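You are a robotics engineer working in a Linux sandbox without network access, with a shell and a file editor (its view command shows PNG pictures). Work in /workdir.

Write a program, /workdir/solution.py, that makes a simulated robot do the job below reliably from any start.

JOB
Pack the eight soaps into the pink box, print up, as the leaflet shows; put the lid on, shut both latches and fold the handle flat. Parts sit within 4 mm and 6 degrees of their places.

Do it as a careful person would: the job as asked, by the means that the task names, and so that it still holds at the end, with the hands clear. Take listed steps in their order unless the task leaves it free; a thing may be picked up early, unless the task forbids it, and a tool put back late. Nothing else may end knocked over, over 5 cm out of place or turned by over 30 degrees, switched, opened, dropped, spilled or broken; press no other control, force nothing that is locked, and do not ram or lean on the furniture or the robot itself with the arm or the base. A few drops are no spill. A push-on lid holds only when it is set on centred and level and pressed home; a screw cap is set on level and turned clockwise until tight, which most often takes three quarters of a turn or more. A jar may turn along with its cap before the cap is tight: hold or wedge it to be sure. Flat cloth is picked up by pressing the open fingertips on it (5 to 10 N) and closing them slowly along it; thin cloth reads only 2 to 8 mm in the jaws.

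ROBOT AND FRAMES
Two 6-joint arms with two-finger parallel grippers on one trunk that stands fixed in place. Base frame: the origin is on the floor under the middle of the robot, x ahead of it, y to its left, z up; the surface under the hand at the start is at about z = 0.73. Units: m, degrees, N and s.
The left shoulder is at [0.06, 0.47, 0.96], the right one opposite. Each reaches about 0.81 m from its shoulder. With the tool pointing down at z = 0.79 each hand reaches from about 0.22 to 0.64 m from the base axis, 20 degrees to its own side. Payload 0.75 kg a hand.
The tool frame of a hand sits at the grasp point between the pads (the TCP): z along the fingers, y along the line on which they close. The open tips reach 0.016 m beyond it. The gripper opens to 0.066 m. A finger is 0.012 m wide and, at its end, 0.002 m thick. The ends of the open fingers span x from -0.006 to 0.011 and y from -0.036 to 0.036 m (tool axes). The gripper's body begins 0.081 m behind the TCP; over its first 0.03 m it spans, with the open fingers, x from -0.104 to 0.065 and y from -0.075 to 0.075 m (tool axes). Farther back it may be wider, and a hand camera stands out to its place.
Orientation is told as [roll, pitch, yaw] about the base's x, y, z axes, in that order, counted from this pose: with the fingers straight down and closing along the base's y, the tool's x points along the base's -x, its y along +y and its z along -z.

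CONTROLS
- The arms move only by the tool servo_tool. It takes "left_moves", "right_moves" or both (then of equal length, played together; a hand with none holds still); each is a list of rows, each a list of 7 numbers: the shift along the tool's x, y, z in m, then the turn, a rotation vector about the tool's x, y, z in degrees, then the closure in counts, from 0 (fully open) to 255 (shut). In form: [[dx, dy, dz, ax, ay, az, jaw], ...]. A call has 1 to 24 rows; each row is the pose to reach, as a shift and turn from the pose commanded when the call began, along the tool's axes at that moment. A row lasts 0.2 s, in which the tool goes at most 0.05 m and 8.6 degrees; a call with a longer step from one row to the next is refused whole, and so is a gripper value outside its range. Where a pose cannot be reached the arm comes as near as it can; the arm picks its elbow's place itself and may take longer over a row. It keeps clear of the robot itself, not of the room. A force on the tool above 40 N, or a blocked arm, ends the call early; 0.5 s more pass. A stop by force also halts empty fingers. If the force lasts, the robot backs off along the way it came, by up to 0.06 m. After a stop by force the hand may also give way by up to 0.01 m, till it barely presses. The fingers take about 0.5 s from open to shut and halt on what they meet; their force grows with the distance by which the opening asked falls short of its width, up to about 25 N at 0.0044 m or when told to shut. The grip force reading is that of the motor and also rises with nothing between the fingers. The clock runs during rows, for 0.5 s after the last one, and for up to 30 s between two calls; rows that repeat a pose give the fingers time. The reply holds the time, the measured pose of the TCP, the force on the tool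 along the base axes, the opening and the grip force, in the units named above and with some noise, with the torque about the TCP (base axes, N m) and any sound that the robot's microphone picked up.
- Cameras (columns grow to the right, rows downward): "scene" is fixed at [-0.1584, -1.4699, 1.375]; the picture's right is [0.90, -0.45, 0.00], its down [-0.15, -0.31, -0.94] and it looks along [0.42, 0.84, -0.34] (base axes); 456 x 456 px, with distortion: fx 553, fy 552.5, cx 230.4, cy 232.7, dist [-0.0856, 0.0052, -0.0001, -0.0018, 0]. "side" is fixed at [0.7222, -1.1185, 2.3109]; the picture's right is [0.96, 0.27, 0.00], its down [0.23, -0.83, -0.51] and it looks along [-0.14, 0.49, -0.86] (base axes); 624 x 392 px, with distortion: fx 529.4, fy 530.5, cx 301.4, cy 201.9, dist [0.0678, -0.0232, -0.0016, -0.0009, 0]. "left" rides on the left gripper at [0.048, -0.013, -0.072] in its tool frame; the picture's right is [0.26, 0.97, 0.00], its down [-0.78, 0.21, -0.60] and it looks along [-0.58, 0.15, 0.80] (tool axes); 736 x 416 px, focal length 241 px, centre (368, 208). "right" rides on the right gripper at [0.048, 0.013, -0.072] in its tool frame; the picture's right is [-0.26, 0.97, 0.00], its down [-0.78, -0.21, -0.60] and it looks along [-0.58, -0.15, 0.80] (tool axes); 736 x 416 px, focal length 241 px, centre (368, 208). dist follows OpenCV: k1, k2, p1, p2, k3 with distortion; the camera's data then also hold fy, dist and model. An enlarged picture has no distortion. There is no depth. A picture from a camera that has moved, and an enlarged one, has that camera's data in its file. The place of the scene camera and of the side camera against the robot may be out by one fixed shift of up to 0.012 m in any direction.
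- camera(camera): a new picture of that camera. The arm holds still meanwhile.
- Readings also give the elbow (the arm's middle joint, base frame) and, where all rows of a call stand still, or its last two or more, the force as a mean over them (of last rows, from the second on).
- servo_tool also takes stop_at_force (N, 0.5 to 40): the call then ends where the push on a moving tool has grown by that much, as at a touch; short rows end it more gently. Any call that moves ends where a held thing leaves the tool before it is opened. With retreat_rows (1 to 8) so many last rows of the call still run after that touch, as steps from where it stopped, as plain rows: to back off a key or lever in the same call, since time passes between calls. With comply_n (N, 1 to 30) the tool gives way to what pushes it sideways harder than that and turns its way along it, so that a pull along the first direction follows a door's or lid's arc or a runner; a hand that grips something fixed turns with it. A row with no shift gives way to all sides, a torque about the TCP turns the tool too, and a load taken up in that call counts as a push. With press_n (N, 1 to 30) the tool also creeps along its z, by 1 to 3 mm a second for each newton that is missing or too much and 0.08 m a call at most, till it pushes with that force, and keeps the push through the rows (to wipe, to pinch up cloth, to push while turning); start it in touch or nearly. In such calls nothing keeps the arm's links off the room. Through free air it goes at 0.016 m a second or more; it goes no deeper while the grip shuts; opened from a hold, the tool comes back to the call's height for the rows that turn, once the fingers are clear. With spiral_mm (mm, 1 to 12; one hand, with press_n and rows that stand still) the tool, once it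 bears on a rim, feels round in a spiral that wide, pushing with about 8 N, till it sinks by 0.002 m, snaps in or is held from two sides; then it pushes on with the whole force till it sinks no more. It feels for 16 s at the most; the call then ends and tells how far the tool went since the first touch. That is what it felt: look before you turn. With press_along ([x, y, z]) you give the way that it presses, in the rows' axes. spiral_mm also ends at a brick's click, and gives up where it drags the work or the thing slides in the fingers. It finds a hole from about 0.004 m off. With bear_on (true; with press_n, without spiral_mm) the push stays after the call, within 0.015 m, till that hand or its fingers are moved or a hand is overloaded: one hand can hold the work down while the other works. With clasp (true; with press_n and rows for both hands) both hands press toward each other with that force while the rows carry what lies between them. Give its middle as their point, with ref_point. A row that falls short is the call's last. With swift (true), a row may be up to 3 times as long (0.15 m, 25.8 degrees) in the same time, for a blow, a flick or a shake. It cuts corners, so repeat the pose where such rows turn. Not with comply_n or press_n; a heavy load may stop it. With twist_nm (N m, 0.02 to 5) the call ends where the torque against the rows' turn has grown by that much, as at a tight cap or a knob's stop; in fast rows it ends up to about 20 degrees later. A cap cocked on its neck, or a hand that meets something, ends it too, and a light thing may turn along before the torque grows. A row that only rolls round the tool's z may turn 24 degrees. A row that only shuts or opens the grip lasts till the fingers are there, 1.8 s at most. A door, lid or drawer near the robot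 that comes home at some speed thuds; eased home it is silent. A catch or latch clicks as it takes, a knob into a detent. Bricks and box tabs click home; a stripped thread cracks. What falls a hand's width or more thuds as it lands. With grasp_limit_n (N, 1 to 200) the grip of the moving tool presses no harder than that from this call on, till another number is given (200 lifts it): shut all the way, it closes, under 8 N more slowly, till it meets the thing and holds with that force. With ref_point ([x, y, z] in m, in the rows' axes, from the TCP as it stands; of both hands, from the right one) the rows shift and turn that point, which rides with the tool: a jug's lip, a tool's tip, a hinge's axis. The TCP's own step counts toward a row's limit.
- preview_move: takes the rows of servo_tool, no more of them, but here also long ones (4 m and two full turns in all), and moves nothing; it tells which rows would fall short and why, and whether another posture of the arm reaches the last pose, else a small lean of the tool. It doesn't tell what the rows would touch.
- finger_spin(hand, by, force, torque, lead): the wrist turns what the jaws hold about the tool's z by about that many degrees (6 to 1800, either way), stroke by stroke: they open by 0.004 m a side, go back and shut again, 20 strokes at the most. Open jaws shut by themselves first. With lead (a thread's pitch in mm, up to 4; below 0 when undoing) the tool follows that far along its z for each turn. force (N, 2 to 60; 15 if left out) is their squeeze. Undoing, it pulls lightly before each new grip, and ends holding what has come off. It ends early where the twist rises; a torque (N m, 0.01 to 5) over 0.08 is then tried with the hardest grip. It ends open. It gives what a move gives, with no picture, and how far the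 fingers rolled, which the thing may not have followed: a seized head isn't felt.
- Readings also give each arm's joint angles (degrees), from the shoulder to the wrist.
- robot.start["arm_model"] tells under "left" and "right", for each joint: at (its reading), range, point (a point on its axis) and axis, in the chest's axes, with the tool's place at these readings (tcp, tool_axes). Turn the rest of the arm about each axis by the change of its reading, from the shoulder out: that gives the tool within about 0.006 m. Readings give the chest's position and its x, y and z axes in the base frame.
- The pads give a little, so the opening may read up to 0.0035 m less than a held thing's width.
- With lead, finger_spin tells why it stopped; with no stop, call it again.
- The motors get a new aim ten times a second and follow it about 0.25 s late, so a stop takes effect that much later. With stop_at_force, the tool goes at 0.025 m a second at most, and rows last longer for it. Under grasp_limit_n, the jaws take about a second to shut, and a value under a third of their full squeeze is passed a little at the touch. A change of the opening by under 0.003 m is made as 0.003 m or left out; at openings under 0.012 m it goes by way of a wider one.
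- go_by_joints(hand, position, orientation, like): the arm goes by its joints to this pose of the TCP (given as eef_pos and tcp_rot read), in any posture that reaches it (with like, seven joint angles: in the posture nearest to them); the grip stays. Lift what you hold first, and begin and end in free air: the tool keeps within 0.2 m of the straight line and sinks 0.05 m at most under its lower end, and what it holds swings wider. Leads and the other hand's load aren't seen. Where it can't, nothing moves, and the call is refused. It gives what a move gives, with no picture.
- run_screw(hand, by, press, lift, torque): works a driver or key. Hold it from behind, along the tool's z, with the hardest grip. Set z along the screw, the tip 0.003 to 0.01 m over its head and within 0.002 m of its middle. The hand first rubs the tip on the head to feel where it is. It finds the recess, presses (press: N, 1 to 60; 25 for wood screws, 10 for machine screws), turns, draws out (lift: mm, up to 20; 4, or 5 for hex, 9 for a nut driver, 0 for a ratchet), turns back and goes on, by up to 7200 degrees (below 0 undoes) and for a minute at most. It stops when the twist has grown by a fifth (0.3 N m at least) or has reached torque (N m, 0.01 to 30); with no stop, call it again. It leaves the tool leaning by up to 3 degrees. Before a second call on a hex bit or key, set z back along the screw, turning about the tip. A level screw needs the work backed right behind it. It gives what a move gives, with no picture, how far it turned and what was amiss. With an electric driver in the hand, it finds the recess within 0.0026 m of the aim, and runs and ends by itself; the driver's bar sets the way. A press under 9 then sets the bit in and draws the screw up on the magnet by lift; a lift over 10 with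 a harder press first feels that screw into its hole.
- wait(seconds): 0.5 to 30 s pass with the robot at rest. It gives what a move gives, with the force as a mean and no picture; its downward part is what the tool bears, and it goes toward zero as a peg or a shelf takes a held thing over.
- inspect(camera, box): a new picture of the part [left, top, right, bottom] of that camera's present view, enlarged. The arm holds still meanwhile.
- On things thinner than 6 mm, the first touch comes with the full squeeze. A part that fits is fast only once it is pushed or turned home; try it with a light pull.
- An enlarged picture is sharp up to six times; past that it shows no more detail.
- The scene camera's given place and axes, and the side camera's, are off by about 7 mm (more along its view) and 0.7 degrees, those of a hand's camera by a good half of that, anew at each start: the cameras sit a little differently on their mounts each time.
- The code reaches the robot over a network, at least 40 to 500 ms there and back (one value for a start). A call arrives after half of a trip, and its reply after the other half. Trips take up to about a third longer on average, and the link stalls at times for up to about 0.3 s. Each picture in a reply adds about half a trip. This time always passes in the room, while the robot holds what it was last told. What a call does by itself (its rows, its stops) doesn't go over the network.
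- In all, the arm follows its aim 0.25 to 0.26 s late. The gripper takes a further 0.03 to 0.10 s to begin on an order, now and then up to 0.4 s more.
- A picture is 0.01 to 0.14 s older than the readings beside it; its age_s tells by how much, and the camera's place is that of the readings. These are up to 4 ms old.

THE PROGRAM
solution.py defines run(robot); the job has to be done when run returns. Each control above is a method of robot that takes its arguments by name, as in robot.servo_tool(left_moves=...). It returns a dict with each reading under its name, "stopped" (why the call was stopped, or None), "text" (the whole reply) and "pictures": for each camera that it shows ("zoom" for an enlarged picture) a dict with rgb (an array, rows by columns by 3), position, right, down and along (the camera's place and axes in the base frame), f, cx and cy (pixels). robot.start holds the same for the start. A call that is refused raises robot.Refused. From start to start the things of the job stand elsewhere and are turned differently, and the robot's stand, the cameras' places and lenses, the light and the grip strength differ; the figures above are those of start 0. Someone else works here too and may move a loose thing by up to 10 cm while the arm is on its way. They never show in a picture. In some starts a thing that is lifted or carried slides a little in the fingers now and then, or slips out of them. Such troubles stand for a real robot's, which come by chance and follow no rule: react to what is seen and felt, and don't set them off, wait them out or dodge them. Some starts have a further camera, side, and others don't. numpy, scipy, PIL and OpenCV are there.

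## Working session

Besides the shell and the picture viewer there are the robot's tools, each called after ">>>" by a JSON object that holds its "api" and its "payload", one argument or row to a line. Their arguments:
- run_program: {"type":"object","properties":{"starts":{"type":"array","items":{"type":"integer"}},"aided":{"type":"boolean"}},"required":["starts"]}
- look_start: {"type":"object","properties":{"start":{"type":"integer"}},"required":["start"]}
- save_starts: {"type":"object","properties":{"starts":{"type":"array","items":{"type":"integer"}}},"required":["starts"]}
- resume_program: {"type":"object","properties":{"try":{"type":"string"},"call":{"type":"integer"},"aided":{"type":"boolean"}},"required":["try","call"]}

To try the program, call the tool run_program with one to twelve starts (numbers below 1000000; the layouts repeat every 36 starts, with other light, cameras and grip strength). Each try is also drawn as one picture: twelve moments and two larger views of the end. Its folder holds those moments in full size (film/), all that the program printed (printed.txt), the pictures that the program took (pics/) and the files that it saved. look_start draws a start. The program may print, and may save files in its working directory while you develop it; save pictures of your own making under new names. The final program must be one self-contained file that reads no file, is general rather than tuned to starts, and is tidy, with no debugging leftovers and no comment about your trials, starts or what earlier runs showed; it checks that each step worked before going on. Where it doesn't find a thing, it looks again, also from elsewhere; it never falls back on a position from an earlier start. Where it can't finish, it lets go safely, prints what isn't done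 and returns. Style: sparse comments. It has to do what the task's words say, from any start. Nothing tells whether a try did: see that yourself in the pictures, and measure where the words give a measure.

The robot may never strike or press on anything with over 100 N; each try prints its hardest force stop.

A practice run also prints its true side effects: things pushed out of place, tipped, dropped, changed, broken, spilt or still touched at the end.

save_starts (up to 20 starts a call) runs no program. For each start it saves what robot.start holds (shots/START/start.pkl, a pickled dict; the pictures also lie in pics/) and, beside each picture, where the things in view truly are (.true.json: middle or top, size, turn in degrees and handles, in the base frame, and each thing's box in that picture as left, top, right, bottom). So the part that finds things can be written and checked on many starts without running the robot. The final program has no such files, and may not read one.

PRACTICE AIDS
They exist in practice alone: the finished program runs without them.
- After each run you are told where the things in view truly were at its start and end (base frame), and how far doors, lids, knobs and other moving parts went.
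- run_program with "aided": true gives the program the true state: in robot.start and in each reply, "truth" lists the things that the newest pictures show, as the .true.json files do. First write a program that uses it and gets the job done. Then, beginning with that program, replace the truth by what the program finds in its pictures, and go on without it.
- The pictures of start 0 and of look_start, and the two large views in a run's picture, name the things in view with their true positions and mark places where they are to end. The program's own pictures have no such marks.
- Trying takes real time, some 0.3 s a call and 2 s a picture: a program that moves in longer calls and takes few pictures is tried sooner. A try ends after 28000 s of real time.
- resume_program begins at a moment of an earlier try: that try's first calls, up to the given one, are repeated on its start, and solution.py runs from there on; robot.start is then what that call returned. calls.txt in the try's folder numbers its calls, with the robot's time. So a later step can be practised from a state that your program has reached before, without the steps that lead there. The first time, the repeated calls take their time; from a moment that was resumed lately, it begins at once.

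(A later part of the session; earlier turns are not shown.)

```bash
cd /workdir && wc -l dev/src/*.py && cat dev/src/a_core.py dev/src/b_vision.py
```

```text
  196 dev/src/a_core.py
  302 dev/src/b_vision.py
   92 dev/src/c_world.py
   64 dev/src/d_room.py
  176 dev/src/e_arm.py
  212 dev/src/f_plan.py
  236 dev/src/g_look.py
  183 dev/src/h_handle.py
  152 dev/src/i_pack.py
  217 dev/src/j_close.py
   39 dev/src/k_run.py
 1869 total
"""Pack eight soaps into the pink box, put the lid on, shut the latches, fold the handle."""
import base64
import itertools

import cv2
import numpy as np
from scipy.spatial.transform import Rotation

# ---------------------------------------------------------------- poses (4 x 4, or stacks of them)

DEG = np.pi / 180
TABLE = 0.73


def pose(p=(0, 0, 0), R=np.eye(3)):
    p, R = np.asarray(p, float), np.asarray(R)
    T = np.zeros(np.broadcast_shapes(p.shape[:-1], R.shape[:-2]) + (4, 4))
    T[..., :3, :3], T[..., :3, 3], T[..., 3, 3] = R, p, 1
    return T


def shift(x=0.0, y=0.0, z=0.0):
    return pose(np.stack(np.broadcast_arrays(x, y, z), -1))


def turn(axis, degrees):
    c, s = np.cos(degrees * DEG), np.sin(degrees * DEG)
    i, j = ((1, 2), (2, 0), (0, 1))['xyz'.index(axis)]
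    T = np.tile(np.eye(4), np.shape(c) + (1, 1))
    T[..., i, i], T[..., i, j], T[..., j, i], T[..., j, j] = c, -s, s, c
    return T


def flat(x, y, yaw, z=TABLE):
    return shift(x, y, z) @ turn('z', yaw)


def inv(T):
    R = np.swapaxes(T[..., :3, :3], -1, -2)
    return pose(-(R @ T[..., :3, 3:])[..., 0], R)


def apply(T, points):
    return np.asarray(points) @ np.swapaxes(T[..., :3, :3], -1, -2) + T[..., None, :3, 3]


def from_twist(twist):
    """Shift in m, then rotation vector in radians."""
    return pose(twist[..., :3], Rotation.from_rotvec(twist[..., 3:]).as_matrix())


def to_twist(T):
    return np.concatenate([T[..., :3, 3], Rotation.from_matrix(T[..., :3, :3]).as_rotvec()], -1)


def adjoint(T):
    R = T[:3, :3]
    return np.block([[R, np.cross(T[:3, 3], R.T).T], [np.zeros((3, 3)), R]])


def between(A, B, parts):
    """Poses at these parts of the straight way from A to B."""
    return A @ from_twist(np.outer(parts, to_twist(inv(A) @ B)))


def yaw_of(T):
    return np.arctan2(T[..., 1, 0], T[..., 0, 0]) / DEG


def tilt_of(T):
    return np.arccos(np.clip(T[..., 2, 2], -1, 1)) / DEG


def wrap(degrees, period=360):
    return (degrees + period / 2) % period - period / 2


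def norm(v):
    return np.linalg.norm(v, axis=-1)


def unit(v):
    return v / (norm(v)[..., None] + 1e-12)


def spread(metres, degrees):
    return np.array([metres] * 3 + [degrees * DEG] * 3)


def grid(*axes):
    return np.stack(np.meshgrid(*axes, indexing='ij'), -1).reshape(-1, len(axes))


# ---------------------------------------------------------------- the robot

HANDS = ('right', 'left')
SHOULDER = {'left': np.array([0.06, 0.47, 0.96]), 'right': np.array([0.06, -0.47, 0.96])}
UPPER_ARM, FOREARM, HAND = 0.3059, 0.3, 0.2
# Joints: azimuth, upper arm elevation, elbow bend, forearm roll, wrist bend, wrist roll.
JOINT_LOW = np.array([-110, 8, 6, -170, 10, -171])
JOINT_HIGH = np.array([110, 135, 150, 170, 123, 171])
DOWN = pose(R=np.diag([-1.0, 1.0, -1.0]))
TIP = shift(0.0035, 0, 0.0156)
OPEN = 0.066


def joint_frames(hand, q):
    T, frames = pose(SHOULDER[hand]), []
    angles = np.moveaxis(q * [1, -1, 1, 1, 1, 1], -1, 0)
    for axis, angle, length in zip('zyyxyx', angles, (0, UPPER_ARM, FOREARM, 0, 0, HAND)):
        T = T @ turn(axis, angle)
        frames.append(T)
        T = T @ shift(length)
    return frames + [T @ turn('y', 90)]


def forward(hand, q):
    return joint_frames(hand, q)[-1]


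def joints(hand, T):
    """Joint angles for a tool pose; beyond reach the elbow bend turns negative."""
    wrist = T[..., :3, 3] - HAND * T[..., :3, 2] - SHOULDER[hand]
    cos = (norm(wrist) ** 2 - UPPER_ARM ** 2 - FOREARM ** 2) / (2 * UPPER_ARM * FOREARM)
    bend = np.arccos(np.clip(cos, -1, 1))
    azimuth = np.arctan2(wrist[..., 1], wrist[..., 0]) / DEG
    rise = (np.arctan2(wrist[..., 2], norm(wrist[..., :2]))
            + np.arctan2(FOREARM * np.sin(bend), UPPER_ARM + FOREARM * np.cos(bend))) / DEG
    M = inv(turn('z', azimuth) @ turn('y', bend / DEG - rise)) @ T @ turn('y', -90)
    return np.stack([azimuth, rise, bend / DEG - 100 * np.maximum(cos - 1, 0),
                     np.arctan2(M[..., 1, 0], -M[..., 2, 0]) / DEG,
                     np.arccos(np.clip(M[..., 0, 0], -1, 1)) / DEG,
                     np.arctan2(M[..., 0, 1], M[..., 0, 2]) / DEG], -1)


def joint_margin(q):
    return np.minimum(q - JOINT_LOW, JOINT_HIGH - q).min(-1)


def gravity_torques(hand, q, load):
    frames = joint_frames(hand, q)
    elbow, wrist, tool = (frames[i][..., :3, 3] for i in (2, 4, 6))
    gripper = (wrist + tool) / 2 - 0.01 * frames[6][..., :3, 0]
    torques = []
    for i, axis in ((1, 1), (2, 1), (3, 0), (4, 1)):
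        masses = ((elbow, 1.0 * (i < 2)), (wrist, 1.0 * (i < 3)), (gripper, 0.9), (tool, load))
        moment = sum(mass * (place - frames[i][..., :3, 3]) for place, mass in masses)
        torques.append((np.cross(moment, [0, 0, -9.8]) * frames[i][..., :3, axis]).sum(-1))
    return np.stack(torques, -1) * [-1, 1, 1, 1]


def finger_points(gap, heights=(0, 0.01, 0.02, 0.035, 0.057, 0.067)):
    """Corners of one finger's cross-sections at these heights over its tip, in the tool frame."""
    return np.array([[x, gap / 2 + y, 0.0156 - h] for h in heights
                     for x in (-0.0011 - 0.38 * h, 0.0079 + 0.21 * h + 0.3 * max(h - 0.035, 0))
                     for y in (0.09 * h, min(0.0023 + 0.42 * h, 0.028))])


# ---------------------------------------------------------------- the things

SOAP = {'red': np.array([0.113, 0.058, 0.035]), 'green': np.array([0.121, 0.060, 0.044]),
        'cream': np.array([0.113, 0.056, 0.030])}
NAMES = {'box': 'box', 'lid': 'lid', 'leaflet': 'leaflet', **{kind: kind + ' soap' for kind in SOAP}}
MASS = {'red': 0.202, 'green': 0.28, 'cream': 0.165, 'lid': 0.2}

# The box's frame lies in the middle of its foot, the lid's in the middle of its lower edge,
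# a soap's in the middle of its printed face; x runs along each. Outlines are half length,
# half width and corner radius.
BOX_HEIGHT, BOX_FLOOR, SKIRT = 0.15, 0.003, 0.0157
RIM_OUT, RIM_IN = np.array([0.1462, 0.095, 0.0384]), np.array([0.1354, 0.084, 0.0287])
FOOT_OUT, FOOT_IN = np.array([0.1157, 0.0666, 0.021]), np.array([0.1141, 0.0647, 0.019])
BRACKET = np.array([0.1606, 0.0459, 0.137])
LID_OUT = np.array([0.1513, 0.1, 0.0425])


def outline_distance(points, outline):
    q = np.abs(points[..., :2]) - outline[..., :2] + outline[..., 2:]
    return norm(np.maximum(q, 0)) + np.minimum(q.max(-1), 0) - outline[..., 2]


def outline_points(outline, z, along=18, across=8, corner=5):
    """Points and outward normals round a rounded rectangle."""
    a, b, r = outline
    angles = (np.arange(4 * corner) + 0.5) / corner * np.pi / 2
    rows = [[np.sign(c) * (a - r) + r * c, np.sign(s) * (b - r) + r * s, z, c, s, 0]
            for c, s in zip(np.cos(angles), np.sin(angles))]
    for s in (1, -1):
        rows += [[t * (a - r), s * b, z, 0, s, 0] for t in np.linspace(-1, 1, along)]
        rows += [[s * a, t * (b - r), z, s, 0, 0] for t in np.linspace(-1, 1, across)]
    return np.hsplit(np.array(rows), 2)


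def block_corners(low, high):
    return grid(*zip(low, high))


# ---------------------------------------------------------------- pictures

PRINT_CELL = 0.001
PRINTS = {kind: cv2.imdecode(np.frombuffer(base64.b64decode(text), np.uint8), 0).astype(np.float32)
          for kind, text in PRINT_PICTURES.items()}


def blur(image, sigma):
    return cv2.GaussianBlur(image, (0, 0), sigma)


def sample(image, pixels):
    maps = (pixels - 0.5).astype(np.float32).reshape(-1, pixels.shape[-2], 2)
    return cv2.remap(image, maps, None, cv2.INTER_LINEAR).reshape(pixels.shape[:-1] + image.shape[2:])


class View:
    """A hand camera's picture. Poses given to the fitting functions are in this camera's frame."""

    def __init__(self, picture, balance=1.0):
        self.rgb = blur(picture['rgb'].astype(np.float32), 0.6) * np.float32(balance)
        self.grey = self.rgb.mean(2)
        self.f, self.centre = picture['f'], np.array([picture['cx'], picture['cy']])
        self.free = np.zeros(self.grey.shape, np.float32)
        self.free[4:-4, 4:-4] = 1

    def project(self, points):
        return points[..., :2] / np.maximum(points[..., 2:], 0.004) * self.f + self.centre

    def hide(self, points, margin=4):
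        points = points[points[:, 2] > 0.01]
        if len(points) < 3:
            return
        hull = cv2.convexHull(np.round(self.project(points)).astype(np.int32))
        cv2.fillConvexPoly(self.free, hull, 0)
        cv2.polylines(self.free, [hull], True, 0, 2 * margin)

    def hide_fingers(self, mount, gap):
        for side in (1, -1):
            self.hide(apply(inv(mount), finger_points(gap, (0, 0.057, 0.072, 0.086)) * [1, side, 1]))

    def rectify(self, image, T, shape, cell):
        """The x-y plane of T as a picture with x to the right and y down, and where it is seen."""
        rows, columns = ((np.arange(n) - (n - 1) / 2) * cell for n in shape)
        points = rows[:, None, None] * T[:3, 1] + columns[:, None] * T[:3, 0] + T[:3, 3]
        pixels = self.project(points)
        coarse = 0.4 * cell * self.f / max(T[2, 3], 0.05)
        seen = (sample(self.free, pixels) > 0.99) & (points[..., 2] > 0.02)
        return sample(blur(image, coarse) if coarse > 0.6 else image, pixels), seen.astype(np.float32)


class Sighting:
    """A thing's pose in the camera frame, with the information on a twist applied before it."""

    def __init__(self, T, information, match, seen):
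        self.T, self.information, self.match, self.seen = T, information, match, seen


# ---------------------------------------------------------------- colours

def ramp(value, low, high):
    return np.clip((value - low) / (high - low), 0, 1)


def redness(rgb):
    return (rgb[..., 0] - rgb[..., 1]) / (rgb[..., 0] + rgb[..., 1] + 10)


def yellowness(rgb):
    return (rgb[..., 1] - rgb[..., 2]) / (rgb[..., 1] + rgb[..., 2] + 10)


def pinkness(rgb):
    return np.exp(-((redness(rgb) - 0.15) / 0.095) ** 4)


def colour_map(view, kind):
    red, yellow = redness(view.rgb), yellowness(view.rgb)
    if kind == 'red':
        return ramp(red, 0.2, 0.33)
    if kind == 'green':
        return ramp(-red, 0.03, 0.08) * ramp(yellow, 0.04, 0.12)
    if kind == 'box':
        return pinkness(view.rgb) * ramp(-yellow, -0.08, -0.04)
    level = np.percentile(view.grey[view.free > 0], 35)
    bright = ramp(view.grey / level, 1.1, 1.4) * ramp(-np.abs(red), -0.09, -0.06)
    return bright * ramp(yellow, 0.01, 0.045) if kind == 'cream' else bright


def find_blobs(view, camera, kind, half, z, count, margin=0.012, cell=0.005):
    """Likely places (x, y, yaw) of a rectangle of this colour at height z, best first."""
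    middle = np.array([0.55, -0.22])
    shape = (int(1.6 / cell) | 1, int(0.9 / cell) | 1)
    colour, seen = view.rectify(colour_map(view, kind), inv(camera) @ shift(*middle, z), shape, cell)
    colour = (colour - 0.4) * seen
    n = int((norm(half) + margin) / cell) + 1
    cells = grid(*[np.arange(-n, n + 1) * cell] * 2)[:, ::-1]
    yaws, scores = np.arange(0, 180, 7.5), []
    for yaw in yaws:
        outside = (np.abs(cells @ turn('z', yaw)[:2, :2]) - half).max(1).reshape(2 * n + 1, -1)
        kernel = np.where(outside < 0, 1, -0.5 * (outside < margin)) / (outside < 0).sum()
        scores.append(cv2.filter2D(colour, -1, kernel.astype(np.float32), borderType=cv2.BORDER_CONSTANT))
    best, turns, found = np.max(scores, 0), np.argmax(scores, 0), []
    while len(found) < count and best.max() > 0.15:
        row, column = np.unravel_index(best.argmax(), shape)
        place = middle + (np.array([column, row]) - (np.array(shape[::-1]) - 1) / 2) * cell
        found.append((*place, yaws[turns[row, column]]))
        cv2.circle(best, (int(column), int(row)), int(1.8 * half[1] / cell), 0, -1)
    return found


# ---------------------------------------------------------------- soaps, by their print

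def print_detail(patch, seen, sigma):
    def mean(image, s):
        return blur(image * seen, s) / (blur(seen, s) + 1e-3)

    detail = mean(patch, sigma) - mean(patch, 3.5 * sigma)
    energy = mean(detail ** 2, 9)
    return detail / np.sqrt(energy + 0.3 * energy[seen > 0].mean() + 1e-3)


def search_print(view, kind, T, reach, turns):
    """The poses near T at which the print fits best, one for each turn, best first."""
    cell = 2 * PRINT_CELL
    model = cv2.resize(PRINTS[kind], None, fx=0.5, fy=0.5, interpolation=cv2.INTER_AREA)
    model = print_detail(model, np.ones_like(model), 0.9)
    n, found = int(reach / cell), []
    for angle in turns:
        turned = T @ turn('z', angle)
        patch, seen = view.rectify(view.grey, turned, np.add(model.shape, 2 * n), cell)
        if seen.sum() > 0.25 * model.size:
            scores = cv2.matchTemplate(print_detail(patch, seen, 0.9) * seen, model, cv2.TM_CCORR)
            _, score, _, (column, row) = cv2.minMaxLoc(scores)
            found.append((score, turned @ shift((column - n) * cell, (row - n) * cell)))
    return [T for _, T in sorted(found, key=lambda item: -item[0])]


def fit_print(view, kind, T):
    model = PRINTS[kind]
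    rows, columns = ((np.arange(n) - (n - 1) / 2) * PRINT_CELL for n in model.shape)
    points = grid(rows, columns, [0.0])[:, [1, 0, 2]]
    finest = max(0.8, 0.7 * norm(T[:3, 3]) / view.f / PRINT_CELL)
    for sigma in (2.5, 2.5, 2, 2, 1.5, 1.5, 1, 1, 0, 0, 0):
        sigma = max(sigma, finest)
        patch, seen = view.rectify(view.grey, T, model.shape, PRINT_CELL)
        weight = cv2.erode(seen, np.ones((3, 3)), borderValue=0).ravel()
        if weight.mean() < 0.2:
            return None
        wanted, got = print_detail(model, seen, sigma), print_detail(patch, seen, sigma)
        down, right = np.gradient((wanted + got) / 2, PRINT_CELL)
        ray = points - inv(T)[:3, 3]
        slope = np.c_[right.ravel(), down.ravel()]
        slope = np.c_[slope, -(slope * ray[:, :2]).sum(1) / ray[:, 2]]
        J = np.c_[slope, np.cross(points, slope)]
        error = (wanted - got).ravel()
        robust = weight / (1 + blur((wanted - got) ** 2, 2).ravel() / 0.25)
        information = J.T * robust @ J / (10 * sigma ** 2 * (error ** 2 @ robust / robust.sum() + 0.02))
        normal = J.T * robust @ J + np.diag(spread(0.002, 1.5 if sigma > 1.8 else 4) ** -2)
        T = T @ from_twist(np.linalg.solve(normal, J.T @ (robust * error)))
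    wanted, got = wanted.ravel() * weight, got.ravel() * weight
    back = adjoint(inv(T))
    return Sighting(T, back.T @ information @ back, wanted @ got / (norm(wanted) * norm(got)), weight.mean())


def see_soap(view, kind, T, reach=0.012, turns=(-8, -4, 0, 4, 8), tries=2):
    for guess in search_print(view, kind, T, reach, turns)[:tries]:
        sighting = fit_print(view, kind, guess)
        if sighting and sighting.match > 0.6:
            return sighting
    return None


# ---------------------------------------------------------------- fingers, box and lid, by their edges

def edge_pixels(view, T, points, along, outward):
    pixels = view.project(apply(T, points))
    normals = unit(view.project(apply(T, points + 1e-4 * along)) - pixels)[:, ::-1] * [1, -1]
    side = ((view.project(apply(T, points + 1e-4 * outward)) - pixels) * normals).sum(1)
    return pixels, normals * np.sign(side)[:, None]


def find_edges(view, pixels, normals, radius, rate):
    """How far along its normal the edge lies from each pixel, and how clear it is."""
    steps = np.arange(-radius - 2, radius + 2.01, 0.5)
    line = pixels[:, None] + steps[:, None] * normals[:, None]
    tangents = (normals[:, ::-1] * [1, -1])[:, None]
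    profile = np.mean([sample(view.rgb, line + k * tangents) for k in (-3, -1.5, 0, 1.5, 3)], 0)
    slope, steps, each = norm(profile[:, 5:-3] - profile[:, 3:-5]), steps[4:-4], np.arange(len(pixels))
    score = rate(profile[:, :-8], profile[:, 8:]) * np.sqrt(slope / (slope.max(1, keepdims=True) + 1e-6))
    k = np.clip((score * np.exp(-0.5 * (steps / radius) ** 2)).argmax(1), 3, len(steps) - 4)
    clear = score[each, k]
    k = k - 2 + np.argmax([slope[each, k + i] for i in range(-2, 3)], 0)
    a, b, c = (slope[each, k + i] for i in (-1, 0, 1))
    offsets = steps[k] + 0.5 * np.clip(0.5 * (a - c) / np.minimum(a - 2 * b + c, -1e-6), -1, 1)
    return offsets, clear * (sample(view.free, pixels + offsets[:, None] * normals) > 0.99)


def fit_edges(view, T, edges, radii, prior=spread(0.02, 5)):
    """edges(eye) gives the visible points, their directions along and outward, and a rating of colours."""
    moved = np.zeros(6)
    for radius in radii:
        points, along, outward, rate = edges(inv(T)[:3, 3])
        pixels, normals = edge_pixels(view, T, points, along, outward)
        offsets, clear = find_edges(view, pixels, normals, radius, rate)
        shown = (sample(view.free, pixels) > 0.99) & (apply(T, points)[:, 2] > 0.02)
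        used = shown & (clear > 0.25)
        if used.sum() < 12:
            return None
        targets, normals = (pixels + offsets[:, None] * normals)[used], normals[used]
        for _ in range(5):
            P = apply(T, points[used])
            error = ((targets - view.project(P)) * normals).sum(1)
            slope = np.c_[normals, -(normals * P[:, :2]).sum(1) / P[:, 2]] * view.f / P[:, 2:]
            J = np.c_[slope, np.cross(P, slope)]
            weight = 1 / (1 + (error / max(0.5, radius / 4 - 0.3)) ** 2)
            information = J.T * weight @ J
            step = np.linalg.solve(information + np.diag(prior ** -2.0), J.T @ (weight * error) - moved / prior ** 2)
            T, moved = from_twist(step) @ T, moved + step
    return Sighting(T, information, (np.abs(error) < 1).sum() / shown.sum(), shown.mean())


def level_edges(points, outward, rate):
    return points, np.cross([0, 0, 1], outward), outward, rate


def brighter(a, b):
    return np.log((a.sum(-1) + 10) / (b.sum(-1) + 10))


def finger_edges(gap):
    lines = (((0.00856, 0.0023, 0.01555), (0.01587, 0.01735, -0.02), np.linspace(0.08, 0.7, 10)),
             ((0.0079, -0.0001, 0.01555), (-0.00114, -0.0001, 0.01555), np.linspace(0.3, 0.75, 5)),
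             ((-0.00114, -0.0001, 0.01555), (-0.02105, 0.0054, -0.04), np.linspace(0.08, 0.9, 12)))
    points = np.vstack([a + np.outer(parts, np.subtract(b, a)) for a, b, parts in lines])
    along = np.vstack([np.tile(np.subtract(b, a), (len(parts), 1)) for a, b, parts in lines])
    one = (points + [0, gap / 2, 0], along, points - [0, 0.008, -0.015])
    both = [np.vstack([v, v * [1, -1, 1]]) for v in one]
    return lambda eye: (*both, lambda inner, outer: ramp(brighter(outer, inner), 0, 0.5))


def see_fingers(view, mount, gap):
    edges = finger_edges(gap)
    points, along, outward, _ = edges(None)
    T = inv(mount)
    normals = edge_pixels(view, T, points, along, outward)[1]
    shifts = grid(*[np.arange(-0.013, 0.0131, 0.001)] * 3)
    pixels = view.project(apply(T, points) + shifts[:, None])
    light = np.log(blur(view.grey, 1.5) + 5)
    score = np.clip(sample(light, pixels + 3 * normals) - sample(light, pixels - 3 * normals), -0.2, 0.35)
    return fit_edges(view, pose(shifts[score.sum(1).argmax()]) @ T, edges, (6, 4, 3, 3), spread(0.006, 0.3))


def box_edges(eye):
    def ray_at(points, z):
        return points + (eye - points) * (z - points[:, 2:]) / (eye[2] - points[:, 2:] + 1e-9)

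    def facing(points, outward):
        return (unit(eye - points) * outward).sum(1)

    top, opening = outline_points(RIM_OUT, BOX_HEIGHT), outline_points(RIM_IN, BOX_HEIGHT)
    skirt, foot = outline_points(RIM_OUT, BOX_HEIGHT - SKIRT), outline_points(FOOT_OUT, 0.001)
    ends = grid([1, -1], np.linspace(-0.8, 0.8, 6), [1]) * BRACKET
    bracket = ends, np.sign(ends) * [1, 0, 0]
    parts = ((opening, np.full(len(opening[0]), True)),
             (top, facing(*top) < 0),
             (skirt, (facing(*skirt) > 0.02) & (facing(*skirt) < 0.2) & (np.abs(skirt[0][:, 1]) > 0.065)),
             (foot, (facing(*foot) > 0.2) & (np.abs(foot[0][:, 1]) > 0.065)
              & (outline_distance(ray_at(foot[0], BOX_HEIGHT - SKIRT), RIM_OUT) > 0.004)),
             (bracket, (facing(*bracket) < 0) & (outline_distance(ray_at(ends, BOX_HEIGHT), RIM_OUT) > 0.003)))
    points, outward = (np.vstack([part[i][visible] for part, visible in parts]) for i in (0, 1))
    is_opening = (np.arange(len(points)) < len(opening[0]))[:, None]

    def rate(inner, outer):
        return np.where(is_opening, pinkness(outer) * ramp(brighter(outer, inner), 0, 0.2),
                        pinkness(inner) * ramp(np.abs(redness(inner) - redness(outer)), 0, 0.1))

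    return level_edges(points, outward, rate)


LID_PROFILE = np.array([[0, 0], [0, 0.0107], [0.0009, 0.0127], [0.002, 0.0135]])


def lid_edges(eye):
    points, outward = outline_points(LID_OUT, 0)
    keep = (np.abs(points[:, 1]) > 0.052)
    points, outward = points[keep], outward[keep]
    rings = points - LID_PROFILE[:, None, :1] * outward + LID_PROFILE[:, None, 1:] * [0, 0, 1]
    outermost = (((rings - eye) * outward).sum(-1) / np.maximum(eye[2] - rings[..., 2], 0.01)).argmax(0)

    def rate(inner, outer):
        contrast = np.maximum(ramp(brighter(inner, outer), 0, 0.25), ramp(redness(outer) - redness(inner), 0.03, 0.1))
        return contrast * ramp(-redness(inner), -0.09, -0.05)

    return level_edges(rings[outermost, np.arange(len(points))], outward, rate)


def see_outline(view, T, edges, radii=(12, 8, 6, 4, 3, 3)):
    sighting = fit_edges(view, T, edges, radii)
    return sighting if sighting and sighting.match > 0.5 else None
```

```bash
cd /workdir && cat dev/src/c_world.py dev/src/d_room.py dev/src/e_arm.py
```

```text
# ---------------------------------------------------------------- where things and hands truly are

# An arm's errors: joint offsets, sag under gravity, the tool's and the shoulder's seat, and a
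# part that wanders with the posture.
ERROR_SPREAD = np.r_[1.5, 2, 2, 3, 3, 3.5, 0.15, 0.3, 1.5, 1.5,
                     spread(0.003, 1), spread(0.004, 0.4), spread(0.0007, 0.15)]
ERRORS = len(ERROR_SPREAD)


def true_tool(hand, q, error, load):
    bent = q + error[..., :6]
    bent[..., 1:5] += error[..., 6:10] * (gravity_torques(hand, q, load) + [10, -4, 0, 0])
    seat = pose(SHOULDER[hand]) @ from_twist(error[..., 16:22]) @ pose(-SHOULDER[hand])
    return seat @ forward(hand, bent) @ from_twist(error[..., 10:16] + error[..., 22:])


class Thing:
    def __init__(self, kind, slots):
        self.kind, self.name, self.slots = kind, NAMES[kind], slots
        self.z = self.table_z = TABLE + (SOAP[kind][2] if kind in SOAP else 0)
        self.found = self.known = self.packed = False


class Estimate:
    """A Kalman filter over both arms' errors and the place (x, y, yaw) of each thing."""

    def __init__(self):
        self.x, self.P = np.zeros(2 * ERRORS), np.diag(np.tile(ERROR_SPREAD, 2) ** 2)
        self.slots = {hand: np.arange(ERRORS) + i * ERRORS for i, hand in enumerate(HANDS)}
        self.last_joints = {hand: np.zeros(6) for hand in HANDS}

    def new_thing(self, kind):
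        self.x, self.P = np.pad(self.x, (0, 3)), np.pad(self.P, (0, 3))
        return Thing(kind, np.arange(len(self.x) - 3, len(self.x)))

    def put(self, thing, T, z=None, doubt=(0.1, 0.1, 30)):
        self.x[thing.slots] = T[0, 3], T[1, 3], yaw_of(T)
        self.P[thing.slots] = self.P[:, thing.slots] = 0
        self.loosen(thing, doubt)
        thing.z = thing.z if z is None else z

    def loosen(self, thing, doubt):
        self.P[thing.slots, thing.slots] += np.square(doubt)

    def pose(self, thing):
        return flat(*self.x[thing.slots], thing.z)

    def tool(self, hand, q, load):
        return true_tool(hand, q, self.x[self.slots[hand]], load)

    def joints(self, hand, T, load):
        """The joint readings at which the tool truly is at T."""
        aim = T
        for _ in range(4):
            q = joints(hand, aim)
            q[..., 2] = np.maximum(q[..., 2], 1)
            aim = forward(hand, q) @ inv(self.tool(hand, q, load)) @ T
        return joints(hand, aim)

    def follow(self, hand, q):
        kept = np.exp(-norm((q - self.last_joints[hand]) / [40, 40, 40, 80, 80, 120]))
        slots = self.slots[hand][-6:]
        self.x[slots] *= kept
        self.P[slots] *= kept
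        self.P[:, slots] *= kept
        self.P[slots, slots] += (1 - kept ** 2) * ERROR_SPREAD[-6:] ** 2
        self.last_joints[hand] = q

    def update(self, thing, view, sighting, limit=35):
        """Takes in a sighting; False if it doesn't fit the thing lying level where it was."""
        slots = np.r_[self.slots[view.hand], thing.slots]
        carry = adjoint(sighting.T)
        noise = (np.linalg.inv(sighting.information + np.diag(spread(0.1, 30) ** -2))
                 + carry * spread(0.0004, 0.4 if thing.kind in SOAP else 0.1) ** 2 @ carry.T)
        x, step = self.x, 1e-5
        for _ in range(4):
            trial = x[slots] + step * np.eye(len(slots) + 1)[:, 1:]
            camera = true_tool(view.hand, view.q, trial[:, :ERRORS], view.load) @ view.mount
            miss = to_twist(sighting.T @ inv(flat(*trial[:, ERRORS:].T, thing.z)) @ camera)
            H = (miss[0] - miss[1:]).T / step
            news = miss[0] + H @ (x - self.x)[slots]
            shared = self.P[:, slots] @ H.T
            trust = np.linalg.inv(H @ shared[slots] + noise)
            x = self.x + shared @ trust @ news
        self.surprise = news @ trust @ news
        if self.surprise > limit:
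            return False
        self.x, self.P = x, self.P - shared @ trust @ shared.T
        self.P = (self.P + self.P.T) / 2
        return True


# ---------------------------------------------------------------- clearances

# Each thing as upright prisms: half length, half width, corner radius, bottom, top.
PRISMS = {kind: [(length / 2 + 0.004, width / 2, 0.002, -height, 0)] for kind, (length, width, height) in SOAP.items()}
PRISMS['lid'] = [(*LID_OUT, 0, 0.021), (0.161, 0.038, 0, 0, 0.018), (0.058, 0.005, 0, 0, 0.057)]
PRISMS['box'] = [(0.123, 0.073, 0.026, 0, 0.048), (0.134, 0.083, 0.032, 0.055, 0.13), (*RIM_OUT, 0.132, BOX_HEIGHT),
                 (0.165, 0.046, 0, 0.095, 0.14)]
PRISMS['leaflet'] = [(0.08, 0.215, 0, 0, 0.3)]
LEANING = turn('y', 27) @ shift(0.08)


def prism_points(a, b, r, bottom, top):
    ring = outline_points((a, b, r), 0, int(2 * a / 0.03) + 2, int(2 * b / 0.03) + 2, 2 if r > 0.01 else 1)[0]
    inner = grid(*(np.linspace(-c, c, int(2 * c / 0.05) + 2)[1:-1] for c in (a, b)), [bottom])
    return np.vstack([ring + [0, 0, bottom], ring + [0, 0, top], inner])


BODY = {kind: np.vstack([prism_points(*prism) for prism in prisms]) for kind, prisms in PRISMS.items()}


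def gripper_points(gap):
    # Lower edges of the finger rail and of the two cameras: x, y and height over the tips.
    edges = (((-0.018, 0.02, 0.09), (-0.018, 0.075, 0.09), 5), ((0.018, 0.02, 0.09), (0.018, 0.075, 0.09), 5),
             ((0.018, 0.075, 0.115), (-0.018, 0.075, 0.115), 2), ((0.05, 0.016, 0.089), (0.065, 0.016, 0.101), 2),
             ((0.065, 0.016, 0.115), (0.065, 0.016, 0.13), 2), ((-0.102, 0.022, 0.111), (-0.06, 0.022, 0.131), 5),
             ((-0.111, 0.022, 0.132), (-0.09, 0.022, 0.155), 2), ((0.032, 0.025, 0.14), (0.032, 0.025, 0.26), 4),
             ((-0.032, 0.025, 0.16), (-0.032, 0.025, 0.26), 3))
    body = np.vstack([np.linspace(*edge) for edge in edges]) * [1, 1, -1] + [0, 0, TIP[2, 3]]
    half = np.vstack([finger_points(gap), body])
    return np.vstack([half, half * [1, -1, 1]])


def gaps(layout, points):
    """The least distance of each cloud of points to each thing of a layout {thing: pose}."""
    result = []
    for thing, T in layout.items():
        local = apply(inv(T), points)
        least = 1.0
        for *outline, bottom, top in PRISMS[thing.kind]:
            out = outline_distance(local, np.array(outline))
            over = np.maximum(bottom - local[..., 2], local[..., 2] - top)
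            distance = np.hypot(np.maximum(out, 0), np.maximum(over, 0)) + np.minimum(np.maximum(out, over), 0)
            least = np.minimum(least, distance.min(-1))
        result.append(least)
    return np.stack(result, -1)


def wall_gap(points):
    """The least distance to the walls of each cloud of points that reaches into the box, in the box's frame."""
    height = np.minimum(points[..., 2:] / BOX_HEIGHT, 1)
    inside = -outline_distance(points, FOOT_IN + height * (RIM_IN - FOOT_IN))
    over = points[..., 2] - BOX_HEIGHT
    return np.where((inside > 0) & (over > 0), np.hypot(inside, over), np.maximum(inside, over)).min(-1)


def without(layout, *things):
    return {thing: T for thing, T in layout.items() if thing not in things}


def grip_pose(tilt, offset=0.0, depth=0.014):
    """The tool in a thing's frame: tips this far along x and under the top, pointing toward x by tilt."""
    return shift(offset, 0, -depth) @ turn('y', -tilt) @ DOWN @ inv(TIP)


# ---------------------------------------------------------------- moving an arm

class Setback(Exception):
    """A step didn't work, or found things changed."""


def camera_mount(hand):
    side = 1 if hand == 'right' else -1
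    axes = [[-0.256 * side, 0.9667, 0], [-0.7758, -0.2054 * side, -0.5966], [-0.5768, -0.1528 * side, 0.8025]]
    return pose((0.0483, 0.0129 * side, -0.0722), Rotation.from_matrix(np.transpose(axes)).as_matrix())


def camera_place(picture):
    return pose(picture['position'], np.c_[picture['right'], picture['down'], picture['along']])


class Arm:
    def __init__(self, robot, hand, estimate):
        self.robot, self.hand, self.estimate = robot, hand, estimate
        self.mount, self.balance = camera_mount(hand), 1.0
        self.held, self.grasp, self.opening = None, None, OPEN
        # How far each joint's command has to lead it, going up and going down.
        self.lead = np.array([[0.2, 1.4, 0.5, 0.3, 0.3, 0.3], [-0.2, -0.8, -0.5, -0.3, -0.3, -0.3]])
        self.read(robot.start)
        self.command, self.given_mount = self.q, camera_mount(hand)
        self.given_mount[:, 3] = (inv(forward(hand, self.q)) @ camera_place(robot.start['pictures'][hand]))[:, 3]

    @property
    def load(self):
        return MASS[self.held.kind] if self.held else 0.0

    @property
    def tool(self):
        return self.estimate.tool(self.hand, self.q, self.load)

    def joints_for(self, T):
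        return self.estimate.joints(self.hand, T, self.load)

    def points(self):
        own = gripper_points(self.gap)
        return np.vstack([own, apply(self.grasp, BODY[self.held.kind])]) if self.held else own

    def read(self, reply):
        R = Rotation.from_euler('xyz', reply[self.hand + '_tcp_rot'], degrees=True).as_matrix()
        self.q = joints(self.hand, pose(reply[self.hand + '_eef_pos'], R @ DOWN[:3, :3]))
        self.gap, self.force = reply[self.hand + '_finger_gap'], np.array(reply[self.hand + '_contact_force'])

    def play(self, commands, **options):
        """Runs through these commanded joint angles, one a row."""
        jaw = float(np.clip(255 * (1 - self.opening / OPEN), 0, 255))
        self.heard = ''
        for first in range(0, len(commands), 24):
            part = np.array(commands[first:first + 24])
            steps = to_twist(inv(forward(self.hand, self.command)) @ forward(self.hand, part)) / spread(1, 1)
            reply = self.robot.servo_tool(**{self.hand + '_moves': [[*map(float, s), jaw] for s in steps]}, **options)
            self.read(reply)
            self.reply, self.command = reply, part[-1]
            self.heard += reply['text']
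            if reply['stopped'] or np.abs(self.command - self.q).max() > 25:
                self.command = self.q
                return False
        return True

    def rows(self, corners, step):
        """Rows through these joint angles that ease in and out of each."""
        rows = []
        for a, b in zip([self.command, *corners], corners):
            for n in itertools.count(1):
                parts = np.linspace(0, 1, n + 1)
                way = a + np.outer(0.3 * parts + 0.35 * (1 - np.cos(np.pi * parts)), b - a)
                T = forward(self.hand, way)
                moves = to_twist(inv(T[:-1]) @ T[1:])
                if norm(moves[:, :3]).max() < step and norm(moves[:, 3:]).max() < min(8, 250 * step) * DEG:
                    break
            rows += list(way[1:])
        return rows

    def go(self, way, step=0.02, learn=True):
        """Moves through these joint readings, leading each joint by what its friction takes."""
        way, commands = [self.q, *way], [self.command]
        for a, b in zip(way, way[1:]):
            lead = np.where(np.abs(b - a) > 0.06, np.where(b > a, *self.lead), commands[-1] - b)
            commands.append(b + lead)
        if not self.play(self.rows(commands[1:], step) + commands[-1:]):
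            raise Setback(f'the {self.hand} arm was stopped')
        if learn:
            change = way[-1] - way[-2]
            for leads, moved in zip(self.lead, (change > 0.06, change < -0.06)):
                leads[moved] += 0.8 * (np.clip(self.command - self.q, -3, 3) - leads)[moved]

    def line(self, *targets, step=0.02, learn=False):
        """Moves straight to each of these true poses in turn."""
        way = []
        for a, b in zip([self.tool, *targets], targets):
            count = int(norm(a[:3, 3] - b[:3, 3]) / 0.04) + 1
            way += list(self.joints_for(between(a, b, np.arange(1, count + 1) / count)))
        if joint_margin(np.array(way)).min() < -3:
            raise Setback(f'the {self.hand} arm cannot reach')
        self.go(way, step, learn)

    def miss(self, T, point=TIP):
        """How far this point of the tool is from where it would be at T, in base axes."""
        return (self.tool @ point)[:3, 3] - (T @ point)[:3, 3]

    def settle(self, T, point=TIP, across=0.0008, upright=0.003, tries=6):
        """Brings a point of the tool onto its place; the other joints make up for the sticky shoulder."""
        for _ in range(tries):
            miss, turned = self.miss(T, point), norm(to_twist(inv(T) @ self.tool)[3:]) / DEG
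            if norm(miss[:2]) < across and abs(miss[2]) < upright and turned < 1.2:
                return True
            wanted = self.joints_for(T)
            at = self.estimate.tool(self.hand, wanted + np.eye(7)[:, 1:] * 0.01, self.load) @ point
            J = np.c_[at[1:, :3, 3] - at[0, :3, 3], to_twist(inv(at[0]) @ at[1:])[:, 3:]].T / 0.01
            J /= np.array([across, across, upright, *[1.2 * DEG] * 3])[:, None]
            error, best = self.q - wanted, None
            for free in itertools.product((False, True), repeat=6):
                free, left = np.array(free), error.copy()
                if free.any():
                    left[free] = -np.linalg.lstsq(J[:, free], J[:, ~free] @ error[~free], rcond=None)[0]
                scatter = norm(J.T) * [0.05, 0.25, 0.12, 0.15, 0.12, 0.15] * free
                cost = norm(J @ left) ** 2 + norm(scatter) ** 2
                if best is None or cost < best[0]:
                    best = cost, wanted + left
            if np.abs(best[1] - self.q).max() <= 0.06:
                break
            self.go([best[1]])
        return norm(self.miss(T, point)[:2]) < 2 * across

    def raised(self, q, height):
        T = shift(z=height) @ forward(self.hand, q)
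        wrist = T[:3, 3] - HAND * T[:3, 2] - SHOULDER[self.hand]
        room = np.sqrt(0.595 ** 2 - wrist[2] ** 2)
        T[:2, 3] -= unit(wrist[:2]) * max(norm(wrist[:2]) - room, 0)
        return np.clip(joints(self.hand, T), JOINT_LOW, JOINT_HIGH) if height else q

    def travel(self, T, layout):
        """Goes to T by the lowest way that clears the things of the layout."""
        goal, points, best = self.joints_for(T), self.points(), None
        if joint_margin(goal) < -3:
            raise Setback(f'the {self.hand} arm cannot reach')
        for up, down in sorted(itertools.product((0, 0.03, 0.06, 0.1, 0.14, 0.19, 0.25), repeat=2), key=sum):
            corners = [self.q, self.raised(self.q, up), self.raised(goal, down), goal]
            way = np.vstack([np.linspace(a, b, int(np.abs(b - a).max() / 2.5) + 2) for a, b in zip(corners, corners[1:])])
            tools = self.estimate.tool(self.hand, way, self.load)
            clouds = apply(tools, points)
            room = np.c_[gaps(layout, clouds), clouds[..., 2].min(1) - TABLE]
            need = 0.025
            for end in (0, -1):
                away = norm(clouds - clouds[end])[:, ::8].max(1) - np.abs(tools[:, 2, 3] - tools[end, 2, 3])
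                need = np.minimum(need, room[end] - 0.002 + 0.3 * np.maximum(away - 0.03, 0)[:, None])
            slack = (room - need).min()
            if best is None or slack > best[0]:
                best = slack, [b for a, b in zip(corners, corners[1:]) if b is not a]
            if slack >= 0:
                break
        if best[0] < -0.02:
            raise Setback(f'the {self.hand} arm finds no clear way')
        self.go(best[1], 0.03 if self.held else 0.045)

    def fingers(self, opening, **options):
        self.opening = opening
        self.play([self.command] * 3, **options)

    def picture(self):
        for _ in range(3):
            before = self.tool
            picture = self.robot.camera(camera=self.hand)['pictures'][self.hand]
            self.q = joints(self.hand, camera_place(picture) @ inv(self.given_mount))
            if (np.abs(to_twist(inv(before) @ self.tool)) < spread(0.0007, 0.2)).all():
                break
        view = View(picture, self.balance)
        view.hand, view.q, view.load, view.mount = self.hand, self.q, self.load, self.mount
        self.estimate.follow(self.hand, self.q)
        return view
```

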